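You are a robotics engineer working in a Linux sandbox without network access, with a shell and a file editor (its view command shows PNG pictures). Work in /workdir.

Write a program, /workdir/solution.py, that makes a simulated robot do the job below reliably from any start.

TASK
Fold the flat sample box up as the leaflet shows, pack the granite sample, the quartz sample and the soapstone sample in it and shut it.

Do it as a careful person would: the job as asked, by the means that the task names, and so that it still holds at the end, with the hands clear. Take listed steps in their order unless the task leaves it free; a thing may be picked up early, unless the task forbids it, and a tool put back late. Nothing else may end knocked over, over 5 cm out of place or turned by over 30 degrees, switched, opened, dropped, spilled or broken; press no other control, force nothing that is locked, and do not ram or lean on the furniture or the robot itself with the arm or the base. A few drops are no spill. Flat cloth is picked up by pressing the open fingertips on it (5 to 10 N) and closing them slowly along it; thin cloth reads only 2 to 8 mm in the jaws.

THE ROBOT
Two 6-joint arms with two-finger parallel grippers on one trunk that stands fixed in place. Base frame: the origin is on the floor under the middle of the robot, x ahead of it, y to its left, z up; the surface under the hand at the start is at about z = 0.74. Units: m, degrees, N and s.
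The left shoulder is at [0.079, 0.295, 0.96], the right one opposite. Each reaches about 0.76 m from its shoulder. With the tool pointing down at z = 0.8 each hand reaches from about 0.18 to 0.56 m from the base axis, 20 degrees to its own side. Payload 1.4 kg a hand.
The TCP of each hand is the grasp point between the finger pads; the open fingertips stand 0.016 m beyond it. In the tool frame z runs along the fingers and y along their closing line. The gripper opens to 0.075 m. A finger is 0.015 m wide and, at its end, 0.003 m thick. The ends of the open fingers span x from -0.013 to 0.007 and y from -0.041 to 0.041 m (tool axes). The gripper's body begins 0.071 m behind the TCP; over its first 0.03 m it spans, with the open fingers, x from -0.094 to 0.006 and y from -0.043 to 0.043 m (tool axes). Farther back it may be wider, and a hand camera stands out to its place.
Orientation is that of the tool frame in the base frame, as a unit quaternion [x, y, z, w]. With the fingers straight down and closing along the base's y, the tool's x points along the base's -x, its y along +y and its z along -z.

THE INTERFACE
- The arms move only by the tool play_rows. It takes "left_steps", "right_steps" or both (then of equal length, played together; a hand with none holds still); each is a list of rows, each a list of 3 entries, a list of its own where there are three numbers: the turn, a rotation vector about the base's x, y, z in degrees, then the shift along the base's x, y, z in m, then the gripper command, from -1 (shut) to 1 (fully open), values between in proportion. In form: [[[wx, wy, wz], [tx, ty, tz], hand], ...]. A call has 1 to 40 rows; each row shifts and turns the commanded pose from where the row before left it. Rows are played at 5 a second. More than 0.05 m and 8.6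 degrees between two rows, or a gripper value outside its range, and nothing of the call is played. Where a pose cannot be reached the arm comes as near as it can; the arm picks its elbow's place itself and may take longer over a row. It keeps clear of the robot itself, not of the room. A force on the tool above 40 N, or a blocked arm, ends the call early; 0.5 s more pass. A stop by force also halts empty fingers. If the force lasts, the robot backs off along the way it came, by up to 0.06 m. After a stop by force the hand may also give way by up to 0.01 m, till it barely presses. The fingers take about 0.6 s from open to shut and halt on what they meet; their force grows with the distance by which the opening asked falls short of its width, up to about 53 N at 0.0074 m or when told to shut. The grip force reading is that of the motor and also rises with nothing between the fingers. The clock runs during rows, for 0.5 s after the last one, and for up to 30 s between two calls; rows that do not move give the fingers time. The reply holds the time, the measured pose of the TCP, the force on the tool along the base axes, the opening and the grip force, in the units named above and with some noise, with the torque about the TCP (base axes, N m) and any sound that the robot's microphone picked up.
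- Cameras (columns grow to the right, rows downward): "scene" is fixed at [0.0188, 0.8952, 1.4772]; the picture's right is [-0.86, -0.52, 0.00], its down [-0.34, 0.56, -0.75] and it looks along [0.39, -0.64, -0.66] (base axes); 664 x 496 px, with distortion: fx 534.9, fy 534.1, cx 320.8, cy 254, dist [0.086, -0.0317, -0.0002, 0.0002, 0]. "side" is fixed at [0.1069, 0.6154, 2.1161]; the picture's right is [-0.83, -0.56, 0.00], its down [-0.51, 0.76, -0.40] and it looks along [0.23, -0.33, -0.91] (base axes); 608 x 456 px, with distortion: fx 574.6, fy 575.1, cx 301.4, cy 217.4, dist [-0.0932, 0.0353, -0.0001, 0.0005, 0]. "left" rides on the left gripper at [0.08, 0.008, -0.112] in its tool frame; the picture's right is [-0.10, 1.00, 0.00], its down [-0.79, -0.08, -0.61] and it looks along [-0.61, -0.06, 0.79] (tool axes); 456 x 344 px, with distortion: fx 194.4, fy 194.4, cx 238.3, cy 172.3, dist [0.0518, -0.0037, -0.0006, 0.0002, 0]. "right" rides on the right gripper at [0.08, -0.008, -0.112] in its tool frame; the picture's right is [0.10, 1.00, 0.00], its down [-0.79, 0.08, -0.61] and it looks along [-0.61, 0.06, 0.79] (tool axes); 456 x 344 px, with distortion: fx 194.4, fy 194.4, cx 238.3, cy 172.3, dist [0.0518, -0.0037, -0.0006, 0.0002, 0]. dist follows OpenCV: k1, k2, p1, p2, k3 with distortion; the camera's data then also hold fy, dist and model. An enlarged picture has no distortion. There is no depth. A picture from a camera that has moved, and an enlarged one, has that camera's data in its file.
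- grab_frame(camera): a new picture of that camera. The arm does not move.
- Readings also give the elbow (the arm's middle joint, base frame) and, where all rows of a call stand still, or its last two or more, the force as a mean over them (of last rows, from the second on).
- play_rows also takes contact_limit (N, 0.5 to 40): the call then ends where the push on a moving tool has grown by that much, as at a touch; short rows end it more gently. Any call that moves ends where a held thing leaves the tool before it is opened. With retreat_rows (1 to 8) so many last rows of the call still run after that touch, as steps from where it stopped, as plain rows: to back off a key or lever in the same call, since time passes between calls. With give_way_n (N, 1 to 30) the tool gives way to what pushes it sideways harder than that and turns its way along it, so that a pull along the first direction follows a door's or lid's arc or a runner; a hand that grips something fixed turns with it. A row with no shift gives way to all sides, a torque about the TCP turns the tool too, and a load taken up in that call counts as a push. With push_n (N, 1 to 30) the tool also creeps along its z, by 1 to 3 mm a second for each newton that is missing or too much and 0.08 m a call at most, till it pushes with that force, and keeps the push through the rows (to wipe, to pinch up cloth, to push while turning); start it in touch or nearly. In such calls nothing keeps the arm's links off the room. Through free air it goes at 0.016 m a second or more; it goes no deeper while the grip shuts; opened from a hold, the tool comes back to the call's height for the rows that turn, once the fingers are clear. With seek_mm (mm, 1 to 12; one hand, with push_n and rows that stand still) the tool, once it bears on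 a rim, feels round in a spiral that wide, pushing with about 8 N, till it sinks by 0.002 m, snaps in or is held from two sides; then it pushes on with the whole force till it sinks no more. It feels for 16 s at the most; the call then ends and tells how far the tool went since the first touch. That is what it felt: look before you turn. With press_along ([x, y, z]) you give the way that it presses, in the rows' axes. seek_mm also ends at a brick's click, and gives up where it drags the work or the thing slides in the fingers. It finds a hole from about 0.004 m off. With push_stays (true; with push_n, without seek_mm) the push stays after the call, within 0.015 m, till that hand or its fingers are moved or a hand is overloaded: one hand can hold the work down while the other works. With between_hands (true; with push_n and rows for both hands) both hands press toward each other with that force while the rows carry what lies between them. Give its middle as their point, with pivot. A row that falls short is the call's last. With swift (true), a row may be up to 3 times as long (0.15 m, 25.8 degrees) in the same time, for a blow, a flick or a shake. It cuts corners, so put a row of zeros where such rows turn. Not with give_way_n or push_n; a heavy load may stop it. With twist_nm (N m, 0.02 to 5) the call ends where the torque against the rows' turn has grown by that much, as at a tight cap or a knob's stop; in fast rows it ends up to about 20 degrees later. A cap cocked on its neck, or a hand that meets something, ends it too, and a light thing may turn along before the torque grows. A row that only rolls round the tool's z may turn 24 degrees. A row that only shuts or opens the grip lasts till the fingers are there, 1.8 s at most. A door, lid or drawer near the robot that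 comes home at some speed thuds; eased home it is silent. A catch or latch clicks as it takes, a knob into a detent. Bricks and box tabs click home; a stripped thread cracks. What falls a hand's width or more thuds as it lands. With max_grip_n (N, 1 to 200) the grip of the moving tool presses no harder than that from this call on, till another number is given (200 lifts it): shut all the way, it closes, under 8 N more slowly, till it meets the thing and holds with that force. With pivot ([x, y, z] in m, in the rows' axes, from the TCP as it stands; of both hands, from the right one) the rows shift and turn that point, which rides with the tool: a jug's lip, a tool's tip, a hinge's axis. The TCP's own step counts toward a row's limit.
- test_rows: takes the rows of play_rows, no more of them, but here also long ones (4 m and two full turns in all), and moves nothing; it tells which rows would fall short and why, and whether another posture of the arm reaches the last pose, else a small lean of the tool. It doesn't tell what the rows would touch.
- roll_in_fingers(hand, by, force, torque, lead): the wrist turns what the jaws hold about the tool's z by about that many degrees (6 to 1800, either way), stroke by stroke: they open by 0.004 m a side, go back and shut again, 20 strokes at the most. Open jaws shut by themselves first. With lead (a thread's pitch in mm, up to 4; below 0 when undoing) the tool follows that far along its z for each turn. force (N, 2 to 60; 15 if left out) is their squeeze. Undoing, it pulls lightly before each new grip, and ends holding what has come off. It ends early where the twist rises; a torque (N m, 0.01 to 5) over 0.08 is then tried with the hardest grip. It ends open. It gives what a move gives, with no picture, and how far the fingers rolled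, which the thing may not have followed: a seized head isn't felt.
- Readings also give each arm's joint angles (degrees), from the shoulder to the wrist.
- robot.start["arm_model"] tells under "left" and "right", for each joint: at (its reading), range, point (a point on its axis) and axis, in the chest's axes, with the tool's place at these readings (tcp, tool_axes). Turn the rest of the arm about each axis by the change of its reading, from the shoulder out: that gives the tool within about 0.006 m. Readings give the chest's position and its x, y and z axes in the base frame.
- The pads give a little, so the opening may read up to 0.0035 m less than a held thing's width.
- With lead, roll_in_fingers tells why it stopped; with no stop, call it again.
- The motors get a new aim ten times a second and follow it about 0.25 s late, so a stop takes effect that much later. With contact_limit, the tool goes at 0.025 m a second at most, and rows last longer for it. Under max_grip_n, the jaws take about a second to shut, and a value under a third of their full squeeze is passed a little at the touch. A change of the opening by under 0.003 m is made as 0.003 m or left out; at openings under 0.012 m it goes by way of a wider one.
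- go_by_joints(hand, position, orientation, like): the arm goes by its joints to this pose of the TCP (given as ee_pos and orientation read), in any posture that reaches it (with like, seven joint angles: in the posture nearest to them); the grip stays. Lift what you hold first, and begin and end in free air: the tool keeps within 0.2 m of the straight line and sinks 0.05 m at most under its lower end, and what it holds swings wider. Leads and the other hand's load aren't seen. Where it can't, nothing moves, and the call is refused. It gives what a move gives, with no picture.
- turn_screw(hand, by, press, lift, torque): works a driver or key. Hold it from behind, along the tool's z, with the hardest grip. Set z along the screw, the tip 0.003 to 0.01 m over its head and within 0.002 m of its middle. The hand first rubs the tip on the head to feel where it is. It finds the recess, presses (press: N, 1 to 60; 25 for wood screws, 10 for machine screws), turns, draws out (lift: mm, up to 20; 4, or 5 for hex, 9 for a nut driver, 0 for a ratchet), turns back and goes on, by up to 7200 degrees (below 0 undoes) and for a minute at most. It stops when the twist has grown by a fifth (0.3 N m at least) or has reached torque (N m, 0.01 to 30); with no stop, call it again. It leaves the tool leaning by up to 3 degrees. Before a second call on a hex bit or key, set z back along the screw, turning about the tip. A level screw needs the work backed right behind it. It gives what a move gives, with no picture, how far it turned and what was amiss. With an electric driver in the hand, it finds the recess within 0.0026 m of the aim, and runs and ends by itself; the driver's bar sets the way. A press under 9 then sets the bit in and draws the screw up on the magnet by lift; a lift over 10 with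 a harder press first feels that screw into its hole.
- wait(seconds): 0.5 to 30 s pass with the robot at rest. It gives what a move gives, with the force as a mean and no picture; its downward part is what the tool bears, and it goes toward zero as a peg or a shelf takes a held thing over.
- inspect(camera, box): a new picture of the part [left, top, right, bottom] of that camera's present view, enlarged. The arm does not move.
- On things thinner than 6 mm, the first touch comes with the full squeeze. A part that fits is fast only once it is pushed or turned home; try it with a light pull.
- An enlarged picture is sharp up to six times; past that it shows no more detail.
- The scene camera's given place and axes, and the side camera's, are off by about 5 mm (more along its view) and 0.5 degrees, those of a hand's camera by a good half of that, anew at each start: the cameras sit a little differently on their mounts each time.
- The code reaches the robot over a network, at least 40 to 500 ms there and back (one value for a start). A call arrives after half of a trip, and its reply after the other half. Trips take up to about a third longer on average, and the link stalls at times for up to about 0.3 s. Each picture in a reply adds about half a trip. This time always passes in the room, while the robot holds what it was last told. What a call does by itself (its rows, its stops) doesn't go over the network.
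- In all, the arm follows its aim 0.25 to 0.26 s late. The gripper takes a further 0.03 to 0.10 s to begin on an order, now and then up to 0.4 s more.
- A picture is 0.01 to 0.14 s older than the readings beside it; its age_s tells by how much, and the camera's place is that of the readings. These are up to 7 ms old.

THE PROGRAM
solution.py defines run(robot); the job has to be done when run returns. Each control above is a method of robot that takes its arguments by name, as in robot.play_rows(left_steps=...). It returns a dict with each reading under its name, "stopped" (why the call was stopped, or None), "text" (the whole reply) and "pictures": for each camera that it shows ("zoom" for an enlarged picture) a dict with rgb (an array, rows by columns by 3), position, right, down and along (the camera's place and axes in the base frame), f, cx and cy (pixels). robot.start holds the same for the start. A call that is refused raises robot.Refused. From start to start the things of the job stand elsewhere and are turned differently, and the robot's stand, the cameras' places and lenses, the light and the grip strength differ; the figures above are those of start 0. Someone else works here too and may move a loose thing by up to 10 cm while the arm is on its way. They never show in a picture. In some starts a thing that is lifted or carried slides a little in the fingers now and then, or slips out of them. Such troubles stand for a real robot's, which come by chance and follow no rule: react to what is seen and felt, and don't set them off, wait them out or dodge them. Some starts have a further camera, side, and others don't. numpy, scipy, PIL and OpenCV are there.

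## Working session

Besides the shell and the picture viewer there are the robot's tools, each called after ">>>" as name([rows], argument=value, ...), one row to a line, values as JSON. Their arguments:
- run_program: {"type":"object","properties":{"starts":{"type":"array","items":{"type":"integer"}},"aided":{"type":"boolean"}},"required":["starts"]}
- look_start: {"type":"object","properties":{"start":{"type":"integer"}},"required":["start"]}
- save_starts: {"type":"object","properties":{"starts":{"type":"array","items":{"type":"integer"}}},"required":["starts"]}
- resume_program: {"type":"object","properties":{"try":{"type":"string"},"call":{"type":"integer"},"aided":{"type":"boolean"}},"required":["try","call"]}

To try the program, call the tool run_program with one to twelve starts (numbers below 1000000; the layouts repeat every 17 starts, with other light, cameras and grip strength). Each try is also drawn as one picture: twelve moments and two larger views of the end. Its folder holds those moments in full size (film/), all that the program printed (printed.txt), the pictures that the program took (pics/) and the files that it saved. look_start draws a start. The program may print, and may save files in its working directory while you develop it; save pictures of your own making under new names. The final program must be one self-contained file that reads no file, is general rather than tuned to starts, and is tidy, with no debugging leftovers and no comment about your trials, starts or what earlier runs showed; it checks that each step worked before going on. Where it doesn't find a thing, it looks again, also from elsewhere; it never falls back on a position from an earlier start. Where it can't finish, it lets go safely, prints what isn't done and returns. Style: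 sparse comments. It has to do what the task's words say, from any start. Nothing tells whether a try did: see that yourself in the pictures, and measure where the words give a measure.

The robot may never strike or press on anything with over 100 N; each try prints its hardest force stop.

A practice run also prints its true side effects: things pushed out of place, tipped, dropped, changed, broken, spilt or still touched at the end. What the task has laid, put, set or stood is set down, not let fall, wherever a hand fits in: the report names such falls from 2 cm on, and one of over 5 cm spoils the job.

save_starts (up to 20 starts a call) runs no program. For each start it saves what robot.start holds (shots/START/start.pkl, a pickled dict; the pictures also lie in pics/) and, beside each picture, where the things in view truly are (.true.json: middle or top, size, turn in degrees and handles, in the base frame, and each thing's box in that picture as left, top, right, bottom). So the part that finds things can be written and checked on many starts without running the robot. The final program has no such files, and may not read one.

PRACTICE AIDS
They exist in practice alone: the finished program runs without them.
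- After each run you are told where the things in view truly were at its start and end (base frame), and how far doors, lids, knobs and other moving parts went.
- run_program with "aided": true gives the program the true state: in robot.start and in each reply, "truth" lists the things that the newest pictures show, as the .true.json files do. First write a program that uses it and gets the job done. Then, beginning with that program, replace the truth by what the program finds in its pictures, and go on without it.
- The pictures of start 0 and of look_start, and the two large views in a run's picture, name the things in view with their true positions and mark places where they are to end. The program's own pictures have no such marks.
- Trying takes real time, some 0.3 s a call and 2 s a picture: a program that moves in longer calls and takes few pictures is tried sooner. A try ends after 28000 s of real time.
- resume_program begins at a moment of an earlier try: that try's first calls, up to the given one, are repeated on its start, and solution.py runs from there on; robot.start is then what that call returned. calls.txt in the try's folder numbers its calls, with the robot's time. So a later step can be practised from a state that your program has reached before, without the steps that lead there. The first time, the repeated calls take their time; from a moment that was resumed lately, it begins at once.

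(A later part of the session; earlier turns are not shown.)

>>> resume_program(try="069_start0", call=229, aided=true)

```text
start 0: the program ran to its end; ended at 484 s after 44 calls; force stops 0; side effects: sample box is still touched; sample box front is still touched; sample box inner is still touched; picture: runs/071_start0/film.png
truly, at the start (base frame, m): flat sample box middle [0.327, 0.181, 0.741], turned -100.0 degrees; granite sample middle [0.325, -0.084, 0.764], turned -21.0 degrees; flat sample box inside top [0.329, 0.181, 0.743], turned -100.0 degrees; quartz sample middle [0.396, -0.114, 0.764], turned -26.0 degrees; soapstone sample middle [0.468, -0.145, 0.764], turned -22.0 degrees; stone sample board middle [0.396, -0.114, 0.747], turned -23.0 degrees; flat sample box left side middle [0.348, 0.298, 0.741], turned to 0.0 degrees (shut 90.0, open 0.0); flat sample box back wall middle [0.429, 0.163, 0.741], turned to -0.0 degrees (shut 90.0, open 0.0); flat sample box front wall middle [0.225, 0.2, 0.741], turned to -0.0 degrees (shut 90.0, open 0.0); flat sample box left back ear middle [0.449, 0.28, 0.741], turned to 0.0 degrees (shut 90.0, open 0.0); flat sample box left front ear middle [0.244, 0.316, 0.741], turned to -0.0 degrees (shut 90.0, open 0.0); flat sample box wall top middle [0.201, 0.204, 0.741], turned to -0.0 degrees (shut 90.0, open 0.0); flat sample box right side middle [0.306, 0.065, 0.741], turned to 0.0 degrees (shut 90.0, open 0.0); flat sample box inner wall middle [0.177, 0.208, 0.741], turned to -0.0 degrees (shut 90.0, open 0.0); flat sample box right back ear middle [0.407, 0.047, 0.741], turned to 0.0 degrees (shut 90.0, open 0.0); flat sample box right front ear middle [0.203, 0.084, 0.741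], turned to -0.0 degrees (shut 90.0, open 0.0)
truly, at the end (base frame, m): flat sample box middle [0.373, 0.338, 0.741], turned 178.0 degrees; granite sample middle [0.325, -0.084, 0.764], turned -21.0 degrees; flat sample box inside top [0.373, 0.337, 0.743], turned 178.0 degrees; quartz sample middle [0.396, -0.114, 0.764], turned -26.0 degrees; soapstone sample middle [0.468, -0.145, 0.764], turned -22.0 degrees; flat sample box inner wall middle [0.376, 0.407, 0.762], turned to 3.8 degrees (shut 90.0, open 0.0); flat sample box front wall middle [0.376, 0.422, 0.763], turned to 84.4 degrees (shut 90.0, open 0.0); flat sample box wall top middle [0.376, 0.422, 0.782], turned to 145.2 degrees (shut 90.0, open 0.0); flat sample box back wall middle [0.369, 0.235, 0.741], turned to 0.0 degrees (shut 90.0, open 0.0); flat sample box right back ear middle [0.288, 0.263, 0.77], turned to 90.0 degrees (shut 90.0, open 0.0); flat sample box left back ear middle [0.451, 0.255, 0.77], turned to 86.0 degrees (shut 90.0, open 0.0); flat sample box right front ear middle [0.277, 0.394, 0.764], turned to 164.9 degrees (shut 90.0, open 0.0); flat sample box left front ear middle [0.472, 0.386, 0.764], turned to 165.0 degrees (shut 90.0, open 0.0); flat sample box right side middle [0.269, 0.342, 0.762], turned to 69.1 degrees (shut 90.0, open 0.0); flat sample box lid middle [0.365, 0.137, 0.741], turned to -0.0 degrees (shut 90.0, open 0.0); flat sample box left side middle [0.477, 0.334, 0.762], turned to 69.5 degrees (shut 90.0, open 0.0)
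truly, parts that move: flat sample box left side turns from 90 (shut) to 0 (open) degrees: 0 at the start, 0 to 81.9 on the way, 69.5 at the end; flat sample box back wall turns from 90 (shut) to 0 (open) degrees: -0 at the start, -0.1 to 0.1 on the way, 0 at the end; flat sample box front wall turns from 90 (shut) to 0 (open) degrees: -0 at the start, -0 to 106.1 on the way, 84.4 at the end; flat sample box left back ear turns from 90 (shut) to 0 (open) degrees: 0 at the start, 0 to 86 on the way, 86 at the end; flat sample box left front ear turns from 90 (shut) to 0 (open) degrees: -0 at the start, -0 to 170.5 on the way, 165 at the end; flat sample box wall top turns from 90 (shut) to 0 (open) degrees: -0 at the start, -0 to 150.8 on the way, 145.2 at the end; flat sample box right side turns from 90 (shut) to 0 (open) degrees: 0 at the start, 0 to 80.9 on the way, 69.1 at the end; flat sample box inner wall turns from 90 (shut) to 0 (open) degrees: -0 at the start, -0.2 to 12.2 on the way, 3.8 at the end
```

```bash
cd /workdir && ./lg "" 180
```

```text
#### 071_start0
    ~ 0 miss [-0.1 1.6 0.5] gap 0.0 sq 41 x [0.0 0.0 0.0] front=27 top=2 inner=1 lfe=88 box [-2 -4]
    ~ 2 miss [-0.4 -1.3 -1.5] gap 0.0 sq 41 x [-0.0 0.1 0.0] front=36 top=4 inner=3 lfe=88 box [-2 -4]
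    ~ 4 miss [0.2 -2.0 -0.8] gap 0.0 sq 41 x [-0.1 0.1 -0.2] front=42 top=5 inner=4 lfe=88 box [-2 -4]
    ~ 6 miss [-0.1 -2.1 0.2] gap 0.0 sq 41 x [-0.0 -0.1 -0.2] front=49 top=7 inner=6 lfe=88 box [-2 -4]
    ~ 8 miss [-0.8 -2.5 0.9] gap 0.0 sq 41 x [0.0 -0.3 -0.1] front=57 top=7 inner=6 lfe=88 box [-2 -4]
    ~ 10 miss [-0.8 -4.1 0.5] gap 0.0 sq 41 x [0.0 -0.5 0.2] front=66 top=7 inner=6 lfe=88 box [-2 -4]
    ~ 12 miss [-0.9 -0.6 1.1] gap 0.0 sq 40 x [0.1 -0.9 0.4] front=73 top=7 inner=6 lfe=88 box [-2 -4]
    ~ 14 miss [-0.3 -0.0 0.1] gap 0.0 sq 40 x [0.1 -0.9 0.7] front=81 top=6 inner=6 lfe=88 box [-2 -4]
    ~ 16 miss [-0.5 -2.8 0.4] gap 0.0 sq 41 x [0.1 -0.9 0.7] front=91 top=6 inner=6 lfe=91 box [-2 -4]
    ~ 18 miss [-0.4 -2.4 -0.1] gap 0.0 sq 41 x [0.1 -1.2 0.8] front=92 top=10 inner=8 lfe=104 box [-2 -4]
    ~ 20 miss [-0.7 -1.0 0.0] gap 7.3 sq 0 x [0.1 -1.4 0.7] front=93 top=14 inner=12 lfe=117 box [-2 -4]
    ~ 22 miss [-0.9 2.1 1.0] gap 17.7 sq 0 x [0.1 -1.5 0.6] front=94 top=18 inner=12 lfe=121 box [-2 -4]
    ~ 24 miss [-0.0 8.7 0.7] gap 27.0 sq 0 x [0.0 -1.2 0.9] front=95 top=18 inner=10 lfe=122 box [-2 -4]
    ~ 26 miss [0.7 14.1 -0.0] gap 34.8 sq 0 x [-0.1 -0.5 1.2] front=95 top=18 inner=10 lfe=125 box [-2 -4]
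    ~ 28 miss [2.1 17.2 -2.0] gap 40.8 sq 0 x [-0.3 0.8 1.4] front=97 top=19 inner=10 lfe=129 box [-2 -4]
    ~ 30 miss [1.9 11.6 -3.2] gap 43.7 sq 0 x [-0.6 2.3 1.0] front=102 top=26 inner=10 lfe=144 box [-2 -4]
    ~ 32 miss [1.8 7.3 -0.4] gap 46.5 sq 0 x [-0.8 2.9 0.0] front=104 top=50 inner=10 lfe=147 box [-3 -4]
    ~ 34 miss [2.2 8.7 -4.1] gap 46.5 sq 0 x [-0.7 2.9 -0.1] front=105 top=55 inner=9 lfe=148 box [-3 -4]
    ~ 36 miss [2.5 8.4 -9.8] gap 43.4 sq 0 x [-0.7 2.7 -1.0] front=105 top=55 inner=9 lfe=149 box [-3 -4]
    ~ 38 miss [2.0 8.3 -14.6] gap 40.3 sq 0 x [-0.7 1.8 -2.2] front=105 top=56 inner=9 lfe=150 box [-3 -4]
    ~ 40 miss [2.3 6.8 -19.2] gap 37.4 sq 0 x [-0.7 1.0 -2.8] front=105 top=56 inner=8 lfe=150 box [-3 -4]
    ~ 42 miss [1.8 3.7 -6.5] gap 34.6 sq 0 x [-0.6 0.4 -2.9] front=106 top=103 inner=8 lfe=170 box [-3 -4]
    ~ 44 miss [1.3 -1.6 -1.6] gap 29.1 sq 2 x [-0.6 0.4 -2.9] front=104 top=113 inner=9 lfe=170 box [-3 -4]
   #260 play_rows STOP stopped in row 2 (left hand): the held thing left the tool {}
    ~ 46 miss [0.1 -1.1 -2.9] gap 24.4 sq 3 x [-0.5 0.1 -3.0] front=101 top=124 inner=9 lfe=170 box [-3 -4]
   #261 play_rows STOP stopped in row 22 (left hand): the held thing left the tool {}
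    ~ 48 miss [-1.2 2.0 -0.5] gap 21.8 sq 5 x [-0.5 -0.0 -3.0] front=86 top=142 inner=6 lfe=166 box [-3 -4]
    ~ 50 miss [-0.5 0.3 -1.7] gap 20.8 sq 40 x [-0.6 0.2 -2.9] front=86 top=144 inner=3 lfe=165 box [-2 -4]
    ~ 52 miss [-0.5 -2.2 -2.6] gap 20.3 sq 50 x [-0.7 0.1 -2.9] front=86 top=147 lfe=165 box [-3 -4]
    ~ 54 miss [-0.4 -3.0 -2.6] gap 20.0 sq 48 x [-0.6 -0.1 -2.9] front=85 top=148 lfe=165 box [-3 -4]
  squeezed #265 tip [0 -74 16] gap 19.8 sq 48 F [2 -1 8] 85 148 -0
  squeezed #273 tip [-1 -73 12] gap 22.1 sq 45 F [4 -1 15] 84 145 4
TROUBLE the inner wall does not come down
```

```bash
cd /workdir && grep -l "inner" runs/0[2-5]*/log.txt | tr '\n' ' '; echo; grep -h "checkpoint" runs/0[3-5]*/log.txt | cut -c1-200 | tail -40
```

```text
runs/032_start5/log.txt runs/033_start5/log.txt runs/035_start5/log.txt runs/036_start5/log.txt runs/037_start5/log.txt runs/038_start5/log.txt runs/039_start5/log.txt runs/040_start5/log.txt runs/041_start5/log.txt runs/042_start5/log.txt runs/043_start5/log.txt runs/044_start5/log.txt runs/045_start5/log.txt runs/046_start5/log.txt runs/047_start5/log.txt runs/048_start5/log.txt runs/049_start5/log.txt runs/050_start5/log.txt runs/051_start5/log.txt runs/052_start5/log.txt runs/053_start5/log.txt runs/054_start5/log.txt runs/055_start5/log.txt runs/056_start5/log.txt 
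== checkpoint  call 243 t 453.9 | front=7 top=8 inner=29 left=80 lfe=92 lbe=88 right=86 rfe=93 rbe=86
== checkpoint  call 247 t 458.1 | front=7 top=8 inner=29 left=80 lfe=92 lbe=88 right=86 rfe=93 rbe=86
== checkpoint dragged call 183 t 342.4 | left=82 lfe=92 lbe=88 right=86 rfe=93 rbe=87
== checkpoint ready call 192 t 362.4 | left=82 lfe=92 lbe=88 right=92 rfe=93 rbe=85
== checkpoint erect (0, -1) call 208 t 383.9 | top=1 inner=1 left=82 lfe=92 lbe=88 right=86 rfe=93 rbe=84
== checkpoint ready call 191 t 359.8 | left=82 lfe=92 lbe=88 right=86 rfe=93 rbe=87
== checkpoint erect (0, -1) call 199 t 371.8 | left=82 lfe=92 lbe=88 right=86 rfe=93 rbe=87
== checkpoint pushed [-2.4388 -4.5284 -0.3899] call 210 t 384.1 | left=82 lfe=92 lbe=88 right=86 rfe=93 rbe=87
== checkpoint rolled call 219 t 398.6 | left=82 lfe=92 lbe=88 right=86 rfe=93 rbe=87
== checkpoint ready call 192 t 361.1 | left=82 lfe=92 lbe=88 right=86 rfe=93 rbe=87
== checkpoint erect (0, -1) call 202 t 377.5 | front=27 top=1 inner=1 left=82 lfe=92 lbe=88 right=86 rfe=93 rbe=87
== checkpoint pushed [-0.0731 -0.1719 -3.7191] call 213 t 391.3 | front=91 top=3 inner=2 left=82 lfe=98 lbe=88 right=86 rfe=109 rbe=86
== checkpoint rolled call 222 t 404.6 | front=123 top=7 inner=2 left=46 lfe=161 lbe=88 right=46 rfe=161 rbe=86
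== checkpoint rolled call 235 t 412.2 | front=34 left=81 lfe=92 lbe=88 right=86 rfe=93 rbe=87
== checkpoint rolled call 237 t 414.1 | front=91 top=81 inner=6 left=88 lfe=103 lbe=88 right=88 rfe=103 rbe=87
== checkpoint rolled call 241 t 421.6 | front=88 top=87 inner=76 left=89 lfe=90 lbe=88 right=90 rfe=90 rbe=87
== checkpoint rolled call 264 t 442.1 | front=43 top=56 inner=61 left=82 lfe=86 lbe=88 right=86 rfe=88 rbe=86
== checkpoint rolled call 276 t 454.6 | front=90 top=70 inner=110 back=-1 left=88 lfe=90 lbe=88 right=88 rfe=90 rbe=86
== checkpoint rolled call 295 t 479.5 | front=89 top=80 inner=99 left=89 lfe=90 lbe=88 right=89 rfe=90 rbe=86
== checkpoint rolled call 328 t 511.7 | front=89 top=80 inner=99 left=89 lfe=90 lbe=88 right=89 rfe=90 rbe=86
== checkpoint rolled call 262 t 446.0 | front=90 top=70 inner=109 left=88 lfe=90 lbe=88 right=88 rfe=90 rbe=86
== checkpoint Q call 382 t 592.8 | front=89 top=92 inner=87 left=92 lfe=90 lbe=88 right=90 rfe=90 rbe=86 rw=2
== checkpoint lifted call 402 t 631.5 | front=89 top=92 inner=87 left=92 lfe=90 lbe=88 right=90 rfe=90 rbe=86 rw=2
== checkpoint left wing call 425 t 671.9 | front=89 top=92 inner=87 left=92 lfe=90 lbe=88 right=90 rfe=90 rbe=86 rw=1
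== checkpoint packed call 476 t 734.9 | front=89 top=92 inner=87 left=92 lfe=90 lbe=88 right=89 rfe=90 rbe=86 rw=2
== checkpoint pried left wing left (0, 0, 1) call 503 t 788.3 | front=89 top=92 inner=87 left=92 lfe=90 lbe=88 lw=20 right=89 rfe=90 rbe=86 rw=1
== checkpoint left wing call 515 t 812.4 | front=89 top=92 inner=87 left=92 lfe=90 lbe=88 lw=92 right=89 rfe=90 rbe=86 rw=1
== checkpoint pried right wing left (-0.025, 34, -1) call 533 t 846.1 | front=89 top=92 inner=87 left=92 lfe=90 lbe=88 lw=92 right=89 rfe=90 rbe=86
== checkpoint right wing call 545 t 867.4 | front=89 top=92 inner=87 left=92 lfe=90 lbe=88 lw=92 right=89 rfe=90 rbe=86
== checkpoint right wing call 622 t 982.1 | front=89 top=92 inner=87 left=92 lfe=90 lbe=88 lw=92 right=89 rfe=90 rbe=86 rw=97
== checkpoint flap call 702 t 1104.9 | front=89 top=92 inner=87 flap=56 left=92 lfe=90 lbe=88 lw=92 right=89 rfe=90 rbe=86 rw=97
== checkpoint creased call 705 t 1109.3 | front=89 top=92 inner=87 flap=56 left=92 lfe=90 lbe=88 lw=92 right=89 rfe=90 rbe=86 rw=97
== checkpoint up (0.05, -25, -1) [ 0.5497  1.7247 -0.8503] call 726 t 1145.0 | front=91 top=92 inner=87 back=14 lid=93 flap=56 left=92 lfe=90 lbe=88 lw=92 right=90 rfe=90 rbe=94 rw=97
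== checkpoint over (0.05, -25, -1) [-0.0213  1.4927 -1.5037] call 736 t 1154.7 | front=91 top=92 inner=87 back=65 lid=98 flap=56 left=92 lfe=90 lbe=88 lw=160 right=90 rfe=90 rbe=116 rw=164
== checkpoint raised call 727 t 1144.7 | front=89 top=92 inner=87 back=40 flap=56 left=92 lfe=90 lbe=90 lw=92 right=89 rfe=90 rbe=87 rw=97
== checkpoint over (0.02, -15, -1) [ 0.3028  0.3935 -0.084 ] call 745 t 1172.6 | front=89 top=92 inner=87 back=91 lid=70 flap=56 left=92 lfe=90 lbe=92 lw=92 right=89 rfe=90 rbe=92 rw=97
== checkpoint shut call 768 t 1231.8 | front=89 top=92 inner=87 back=86 lid=83 left=92 lfe=90 lbe=92 lw=92 right=89 rfe=90 rbe=89 rw=96
== checkpoint in call 752 t 1179.1 | front=89 top=92 inner=87 back=89 lid=93 flap=87 left=92 lfe=90 lbe=92 lw=92 right=90 rfe=90 rbe=90 rw=97
== checkpoint shut call 766 t 1241.8 | front=89 top=92 inner=87 back=87 lid=95 flap=84 left=92 lfe=90 lbe=92 lw=92 right=90 rfe=90 rbe=89 rw=97
== checkpoint 0 find the blank (37s) call 21 t 23.1 | 
```

```bash
cd /workdir; ls; wc -l src/*.py dev/*.py; cat mk.sh lg; cat /tmp/roll.txt
```

```text
__pycache__
dev
lg
mk.sh
pics
runs
shots
solution.py
src
start0
    78 src/a_geom.py
   135 src/b_arm.py
   136 src/c_card.py
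   108 src/d_vision.py
   236 src/e_world.py
   110 src/e_z_room.py
   180 src/f_motion.py
    75 src/g_plan.py
   153 src/h_work.py
   168 src/i_ways.py
   333 src/j_fold.py
   340 src/k_job.py
    47 dev/crease.py
    50 dev/curl.py
    10 dev/env.py
    21 dev/env2.py
     6 dev/env3.py
    62 dev/fold.py
    16 dev/front.py
     8 dev/front2.py
    51 dev/har.py
    16 dev/lib0.py
    80 dev/lib1.py
    31 dev/lib2.py
    97 dev/lib3.py
    28 dev/lib4.py
     8 dev/looks.py
    24 dev/off.py
    22 dev/pack0.py
    12 dev/sheet.py
    24 dev/show.py
    60 dev/shut.py
    68 dev/study.py
    23 dev/study2.py
   161 dev/tools.py
    45 dev/wrap.py
  3022 total
#!/bin/bash
cd /workdir; (for f in src/*.py; do cat $f; echo; echo; done; cat dev/wrap.py dev/har.py -) > solution.py; python3 -m py_compile solution.py
#!/bin/bash
# lg [run prefix glob] [width]
for d in $(ls -d /workdir/runs/${1:-$(ls /workdir/runs | tail -1 | cut -c1-3)}*); do echo "#### $(basename $d)"; sed 's/np.float64//g; s/; the commanded pose is now the measured one//; s/ (the readings are from after the stop)//; s/ {.stopped in row.*//' $d/log.txt | grep -v "play_rows   {'stops so far" | cut -c1-${2:-170}; done
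SAVE=True; STRICT=True; TRACE={'roll_front'}
def run(robot):
    global CUR
    robot=Proxy(robot); CUR=B=restore(robot,'069',229); st=(10,-1)
    B.world.x[B.world.BOX+1]+=DY
    try:
        B.roll_front(st); B.lock_front(st); B.unpin(); B.seat_front(); checkpoint(B,'front')
    except Trouble as t: log('TROUBLE',t)
```

```bash
cd /workdir; cat src/a_geom.py src/b_arm.py src/c_card.py
```

```text
"""Fold the flat sample box, pack the three stone samples and shut it."""
import copy
import itertools
import re

import cv2
import numpy as np
from scipy import ndimage
from scipy.sparse import csgraph, csr_matrix
from scipy.spatial.distance import cdist
from scipy.spatial.transform import Rotation

X, Y, Z = np.eye(3)
TABLE = 0.74
SIDE = {'left': -1, 'right': 1}
OTHER = {'left': 'right', 'right': 'left'}


class Trouble(Exception):
    pass


def unit(v):
    v = np.asarray(v, float)
    return v / np.linalg.norm(v, axis=-1, keepdims=True)


def norm(v):
    return np.linalg.norm(v, axis=-1)


def sin(deg):
    return np.sin(np.radians(deg))


def cos(deg):
    return np.cos(np.radians(deg))


def wrap(deg, period=360):
    return (deg + period / 2) % period - period / 2


def rexp(v):
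    x, y, z = v
    a = max(np.sqrt(x * x + y * y + z * z), 1e-9)
    K = np.array([[0, -z, y], [z, 0, -x], [-y, x, 0]]) / a
    return np.eye(3) + np.sin(a) * K + (1 - np.cos(a)) * K @ K


def rlog(R):
    return Rotation.from_matrix(R).as_rotvec()


def rot(axis, deg):
    return rexp(unit(axis) * np.radians(deg))


def frame(z, y):
    z = unit(z)
    y = unit(y - z * (y @ z))
    return np.c_[np.cross(y, z), y, z]


def grid(*axes):
    return np.array(list(itertools.product(*axes)), float)


def inside(poly, P):
    a, b = poly, np.roll(poly, -1, 0)
    x, y = P[:, :1], P[:, 1:2]
    cut = a[:, 0] + (b[:, 0] - a[:, 0]) * (y - a[:, 1]) / (b[:, 1] - a[:, 1] + 1e-12)
    return (((a[:, 1] > y) != (b[:, 1] > y)) & (x < cut)).sum(1) % 2 == 1


DOWN = frame(-Z, Y)


# ---------------------------------------------------------------- arm model

SERVO = np.array([80., 80., 80., 10., 10., 10.])                # N m / rad
GEAR = np.radians([.12, .12, .12, .5, .5, .5])                  # rad / N m, unseen by the motors
PLAY = np.radians([.2, .04, .02, .05, .1, .05])
FRICTION = np.radians([.25, .78, .55, .43, .42, .41])
TIP = 0.016


def hand_blocks(opening):
    """Convex blocks of the gripper in the tool frame, eight corners each."""
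    def block(*levels):
        return np.vstack([grid(xs, ys, [z]) for z, xs, ys in levels]) / 1000
    g = opening * 500
    blocks = []
    for s in (1, -1):
        end = (16, (-7, 7), (s * g, s * (g + 3)))
        waist = (-12, (-30, 7), (s * g, s * (g + 7)))
        root = (-58, (-80, 7), (s * g, s * (g + 23)))
        rack = [(z, (-95, 7), (s * (g - 42), s * (g + 24))) for z in (-58, -72)]
        blocks += [block(end, waist), block(waist, root), block(*rack)]
    blocks.append(block(*[(z, (-94, 7), (-48, 48)) for z in (-71, -90)]))
    blocks.append(block(*[(z, (-74, -14), (-30, 30)) for z in (-90, -195)]))
    blocks.append(block((-92, (-14, 102), (-26, 26)), (-140, (-14, 102), (-26, 26))))
    return blocks


def finger_distance(Q, opening):
    """Rough distance of points in the tool frame from the fingers."""
    x, y, z = Q.T
    width, thickness = (np.interp(z, (-.058, -.012, TIP), size) for size in ((.08, .03, .007), (.023, .007, .003)))
    y = abs(y) - opening / 2
    return np.max([z - TIP, -.06 - z, x - .007, .7 * (-x - width), y - thickness, -y], 0)


def cloud(blocks, spacing=.03):
    points = []
    for b in blocks:
        sizes = [norm(b[4] - b[0]), norm(b[6] - b[4]), norm(b[5] - b[4])]
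        w = grid(*[np.linspace(0, 1, int(s / spacing) + 2) for s in sizes])
        w = w[((w == 0) | (w == 1)).any(1)]
        points.append(np.where(grid(*[(0, 1)] * 3)[None], w[:, None], 1 - w[:, None]).prod(2) @ b)
    return np.vstack(points)


SHUT_CLOUD = cloud(hand_blocks(0))
CLOUD_SPREAD = (cloud(hand_blocks(.05)) - SHUT_CLOUD) / .05


class Arm:
    """Base turn, three pitch joints, wrist yaw and roll."""
    HOME = np.radians([0, 0, 90, 0, 90, 0])

    def __init__(self, start, hand):
        model = start['arm_model'][hand]
        self.joints = [i for i, a in enumerate(model['axis']) if norm(a) > .5]
        chest, origin = np.array(start['chest axes']).T, np.array(start['chest position'])
        self.limits = np.radians(model['range'])[self.joints]
        self.zero = np.radians(model['at'])[self.joints]
        self.points = np.array(model['point'])[self.joints] @ chest.T + origin
        self.axes = unit(np.array(model['axis'])[self.joints]) @ chest.T
        self.p0, self.R0 = chest @ model['tcp'] + origin, chest @ np.array(model['tool_axes']).T
        p, R, P, A = self.chain(self.HOME)
        p[1] = P[:, 1] = P[0, 1]
        self.zero, self.p0, self.R0, self.points, self.axes = self.HOME, p, np.round(R), P, np.round(A)
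        self.wrist = self.R0.T @ (np.array([P[4, 0], P[0, 1], P[3, 2]]) - p)
        fore = P[3] - P[2]
        self.lengths = P[2, 2] - P[1, 2], norm(fore), P[4, 0] - P[3, 0]
        self.kink = np.arctan2(fore[2], fore[0])

    def chain(self, q):
        R, t, P, A = np.eye(3), np.zeros(3), [], []
        for p, a, d in zip(self.points, self.axes, q - self.zero):
            P.append(R @ p + t)
            A.append(R @ a)
            Q = rexp(a * d)
            t, R = R @ (p - Q @ p) + t, R @ Q
        return R @ self.p0 + t, R @ self.R0, np.array(P), np.array(A)

    def fk(self, q):
        return self.chain(q)[:2]

    def ik(self, p, R):
        """Joint angles and the margin (degrees) to the nearest limit, negative when out of reach."""
        l1, l2, l3 = self.lengths
        W, z = p + R @ self.wrist, R[:, 2]
        d = W - self.points[0]
        r = unit([d[0], d[1], 0])
        yaw = np.arcsin(np.clip(z[1] * r[0] - z[0] * r[1], -1, 1))
        pitch = (np.arctan2(-z[2], z @ r) + np.pi / 2) % (2 * np.pi) - np.pi / 2
        a = d @ r - (self.points[1, 0] - self.points[0, 0]) - l3 * np.cos(pitch)
        b = W[2] - self.points[1, 2] + l3 * np.sin(pitch)
        c = (a * a + b * b - l1 * l1 - l2 * l2) / (2 * l1 * l2)
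        elbow = np.arccos(np.clip(c, -1, 1))
        q2 = np.arctan2(a, b) - np.arctan2(l2 * np.sin(elbow), l1 + l2 * np.cos(elbow))
        q3 = elbow + self.kink
        n = r * np.sin(pitch) + Z * np.cos(pitch)
        roll = np.arctan2(n @ R[:, 1], -n @ R[:, 0])
        q = np.array([np.arctan2(r[1], r[0]) * self.axes[0, 2], q2, q3, pitch - q2 - q3 + np.pi / 2,
                      np.pi / 2 + yaw * self.axes[4, 2], roll * self.axes[5, 0]])
        return q, self.margin(q) if c < 1 else min(self.margin(q), 100 * (.92 - c))

    def margin(self, q):
        return np.degrees(min((q - self.limits[:, 0]).min(), (self.limits[:, 1] - q).min(), (q[2] - self.kink - .25) / 2))

    def torque(self, q, pushes):
        """Joint torques for forces that the tool puts on the world, each at a point of the tool."""
        p, R, P, A = self.chain(q)
        return sum(((np.cross(p + R @ at - P, force) * A).sum(1) for at, force in pushes), np.zeros(6))

    def sag(self, q):
        p, R, P, A = self.chain(q)
        W = p + R @ self.wrist
        centres = np.array([P[0], (P[1] + P[2]) / 2, (P[2] + P[3]) / 2, (P[3] + P[4]) / 2, W, W + R @ [.01, 0, .07]])
        weights = np.array([0, 6, 10, 4.5, 4, 7.5])
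        moments = np.cumsum((centres * weights[:, None])[::-1], 0)[::-1] - P * np.cumsum(weights[::-1])[::-1, None]
        return GEAR * (moments[:, 0] * A[:, 1] - moments[:, 1] * A[:, 0])

    def link_blocks(self, q):
        p, R, P, A = self.chain(q)
        W = p + R @ self.wrist
        blocks = []
        for a, b, across, r in ((P[1], P[2], A[1], .045), (P[2], P[3], A[1], .042), (P[3], P[4], A[1], .036),
                                (W, W + A[4] * .09, A[1], .034)):
            e = frame(b - a, across)
            blocks.append(np.vstack([c + grid((-r, r), (-r, r), [0]) @ e.T for c in (a, b)]))
        return blocks

    def link_balls(self, q):
        p, R, P, A = self.chain(q)
        W, base = p + R @ self.wrist, np.r_[P[0, :2], .9]
        links = ((base, P[1], .06, 2), (P[1], P[2], .05, 6), (P[2], P[3], .045, 6), (P[3], P[4], .04, 3),
                 (W, W + A[4] * .07, .038, 3))
        return (np.vstack([np.linspace(a, b, n) for a, b, _, n in links]),
                np.concatenate([np.full(n, r) for _, _, r, n in links]))
# ---------------------------------------------------------------- the blank
# Box frame: u to the right, v toward the lid, origin under the middle of the floor panel.

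THICK = 0.003


def cut_pattern():
    def both(half):
        return half + [(-u, v) for u, v in half[::-1]]
    panels = {
        'floor': ('', (0, 0), (1, 0), both([(96.2, -81.5), (96.2, 81.5)])),
        'front': ('floor', (0, -81.5), (-1, 0), both([(97.7, -125.3), (97.7, -87), (96.2, -81.5)])),
        'top': ('front', (0, -125.3), (-1, 0), both([(93.5, -131.3), (93.5, -125.3)])),
        'inner': ('top', (0, -131.3), (-1, 0),
                  both([(35.5, -173), (38.6, -176), (68.2, -176), (71.3, -173), (90.3, -173), (93.5, -131.3)])),
        'back': ('floor', (0, 81.5), (1, 0), both([(96.2, 81.5), (96.2, 125)])),
        'lid': ('back', (0, 125), (1, 0), both([(92.4, 125), (92.4, 277)])),
        'flap': ('lid', (0, 277), (1, 0), both([(87.3, 277), (75, 311)]))}
    for name, s in SIDE.items():
        for part, parent, pivot, axis, outline in (
                ('', 'floor', (96.2, 0), (0, -s), [(96.2, -78.6), (139, -78.6), (139, 78.6), (96.2, 78.6)]),
                (' front ear', name, (118.5, -78.6), (-1, 0),
                 [(100, -134.3), (127, -134.3), (137, -115), (137, -78.6), (100, -78.6)]),
                (' back ear', name, (118.5, 78.6), (1, 0),
                 [(99.8, 78.6), (137, 78.6), (137, 108), (127, 127.7), (99.8, 127.7)]),
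                (' wing', 'lid', (92.4, 205), (0, -s),
                 [(92.4, 130.8), (99.5, 132.3), (105, 135.9), (112, 143.3), (119.4, 154.5), (126.4, 168),
                  (126.4, 256), (92.4, 270)])):
            panels[name + part] = parent, (s * pivot[0], pivot[1]), axis, [(s * u, v) for u, v in outline][::s]
    names = list(panels)
    parent, pivot, axis, outline = zip(*panels.values())
    return (names, [names.index(p) if p else -1 for p in parent], np.c_[np.array(pivot) / 1000, np.zeros(len(names))],
            np.c_[np.array(axis), np.zeros(len(names))], [np.array(o) / 1000 for o in outline])


NAMES, PARENT, PIVOT, AXIS, OUTLINE = cut_pattern()
PANEL = {name: i for i, name in enumerate(NAMES)}
SLOTS = [np.array([(s * 34.5, -78), (s * 34.5, -73), (s * 71.7, -73), (s * 71.7, -78)][::s]) / 1000 for s in (1, -1)]
LOW, HIGH = (np.array([np.r_[end(o, 0), 0] for o in OUTLINE]) for end in (np.min, np.max))
CARRIED_BY = np.eye(len(NAMES))
for _i in range(1, len(NAMES)):
    CARRIED_BY[_i] += CARRIED_BY[PARENT[_i]]


def rim_pieces(length=.011):
    """Short pieces of all panel borders: panel, middle, outward normal, half length, hinge (0 for a cut edge)."""
    pieces = []
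    for i, outline in enumerate(OUTLINE):
        for poly in [outline] + (SLOTS if i == 0 else []):
            for a, b in zip(poly, np.roll(poly, -1, 0)):
                span = norm(b - a)
                n, t = round(span / length), (b - a) / span
                for k in range(n):
                    p, out = a + (b - a) * (k + .5) / n, np.array([t[1], -t[0]])
                    mates = [max(i, j) for j in range(len(NAMES)) if (PARENT[j] == i or PARENT[i] == j)
                             and inside(OUTLINE[j], (p + out * .0005)[None])[0]]
                    pieces.append((i, np.r_[p, 0], np.r_[out, 0], .4 * span / n, max(mates, default=0)))
    return [np.array(column) for column in zip(*pieces)]


def face_points(spacing=.028, inset=.005):
    """Points spread over the panels: panel and place."""
    points = []
    for i, outline in enumerate(OUTLINE):
        spans = zip(LOW[i, :2] + inset, HIGH[i, :2] - inset)
        P = grid(*[np.linspace(a, b, round((b - a) / spacing) + 1) for a, b in spans], [0])
        points += [(i, p) for p in P[inside(outline, P)]]
    return [np.array(column) for column in zip(*points)]


RIM_PANEL, RIM_POINT, RIM_NORMAL, RIM_HALF, RIM_HINGE = rim_pieces()
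FACE_PANEL, FACE_POINT = face_points()


class Box:
    """The card in one state: position (3), tilt (2), yaw and the fold angles, in radians."""

    def __init__(self, state):
        self.state = np.array(state)
        self.p, self.yaw = self.state[:3], np.degrees(state[5])
        self.R = rexp([state[3], state[4], 0]) @ rexp(Z * state[5])
        self.u, self.v, self.up = self.R.T
        self.angle = dict(zip(NAMES[1:], np.degrees(state[6:])))
        Rs, ts = [self.R], [self.p + self.up * THICK / 2]
        for i in range(1, len(NAMES)):
            R, Q = Rs[PARENT[i]], rexp(AXIS[i] * state[5 + i])
            Rs.append(R @ Q)
            ts.append(ts[PARENT[i]] + R @ (PIVOT[i] - Q @ PIVOT[i]))
        self.Rs, self.ts = np.array(Rs), np.array(ts)
        self.pivots = np.einsum('nij,nj->ni', self.Rs, PIVOT) + self.ts
        self.axes = np.einsum('nij,nj->ni', self.Rs, AXIS)

    def at(self, u, v, z=0.):
        return self.p + self.R @ [u, v, z]

    def on(self, name, u, v, z=0.):
        """A point of the flat pattern as its panel now stands."""
        return self.Rs[PANEL[name]] @ [u, v, z] + self.ts[PANEL[name]]

    def hinge(self, name):
        """Middle and axis of a crease, and the way its panel points when flat."""
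        i = PANEL[name]
        return self.pivots[i], self.axes[i], np.cross(self.Rs[PARENT[i]][:, 2], self.axes[i])

    def folded(self, angles):
        state = self.state.copy()
        for name, deg in angles.items():
            state[5 + PANEL[name]] = np.radians(deg)
        return Box(state)

    def placed(self, p, yaw):
        return Box(np.r_[p[:2], self.state[2:5], np.radians(yaw), self.state[6:]])

    def faces(self):
        return np.einsum('nij,nj->ni', self.Rs[FACE_PANEL], FACE_POINT) + self.ts[FACE_PANEL]

    def rim(self):
        return np.einsum('nij,nj->ni', self.Rs[RIM_PANEL], RIM_POINT) + self.ts[RIM_PANEL]

    def depth(self, eye, rays):
        """Distance along unit rays to the first panel that they meet."""
        nearest = np.full(len(rays), np.inf)
        for R, t, outline in zip(self.Rs, self.ts, OUTLINE):
            e, d = (eye - t) @ R, rays @ R
            s = (np.sign(e[2]) * THICK / 2 - e[2]) / (d[:, 2] + 1e-12)
            flat = e[:2] + d[:, :2] * s[:, None]
            k = np.flatnonzero((s > 0) & (s < nearest) & (flat > outline.min(0)).all(1) & (flat < outline.max(0)).all(1))
            k = k[inside(outline, flat[k])]
            nearest[k] = s[k]
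        return nearest

    def distance(self, P):
        """Distances from the points to the card."""
        Q = (P - self.ts[:, None]) @ self.Rs
        beside = np.maximum(np.maximum(LOW[:, None] - Q, Q - HIGH[:, None]), 0)
        return np.sqrt((beside ** 2).sum(2).min(0)) - THICK / 2
```

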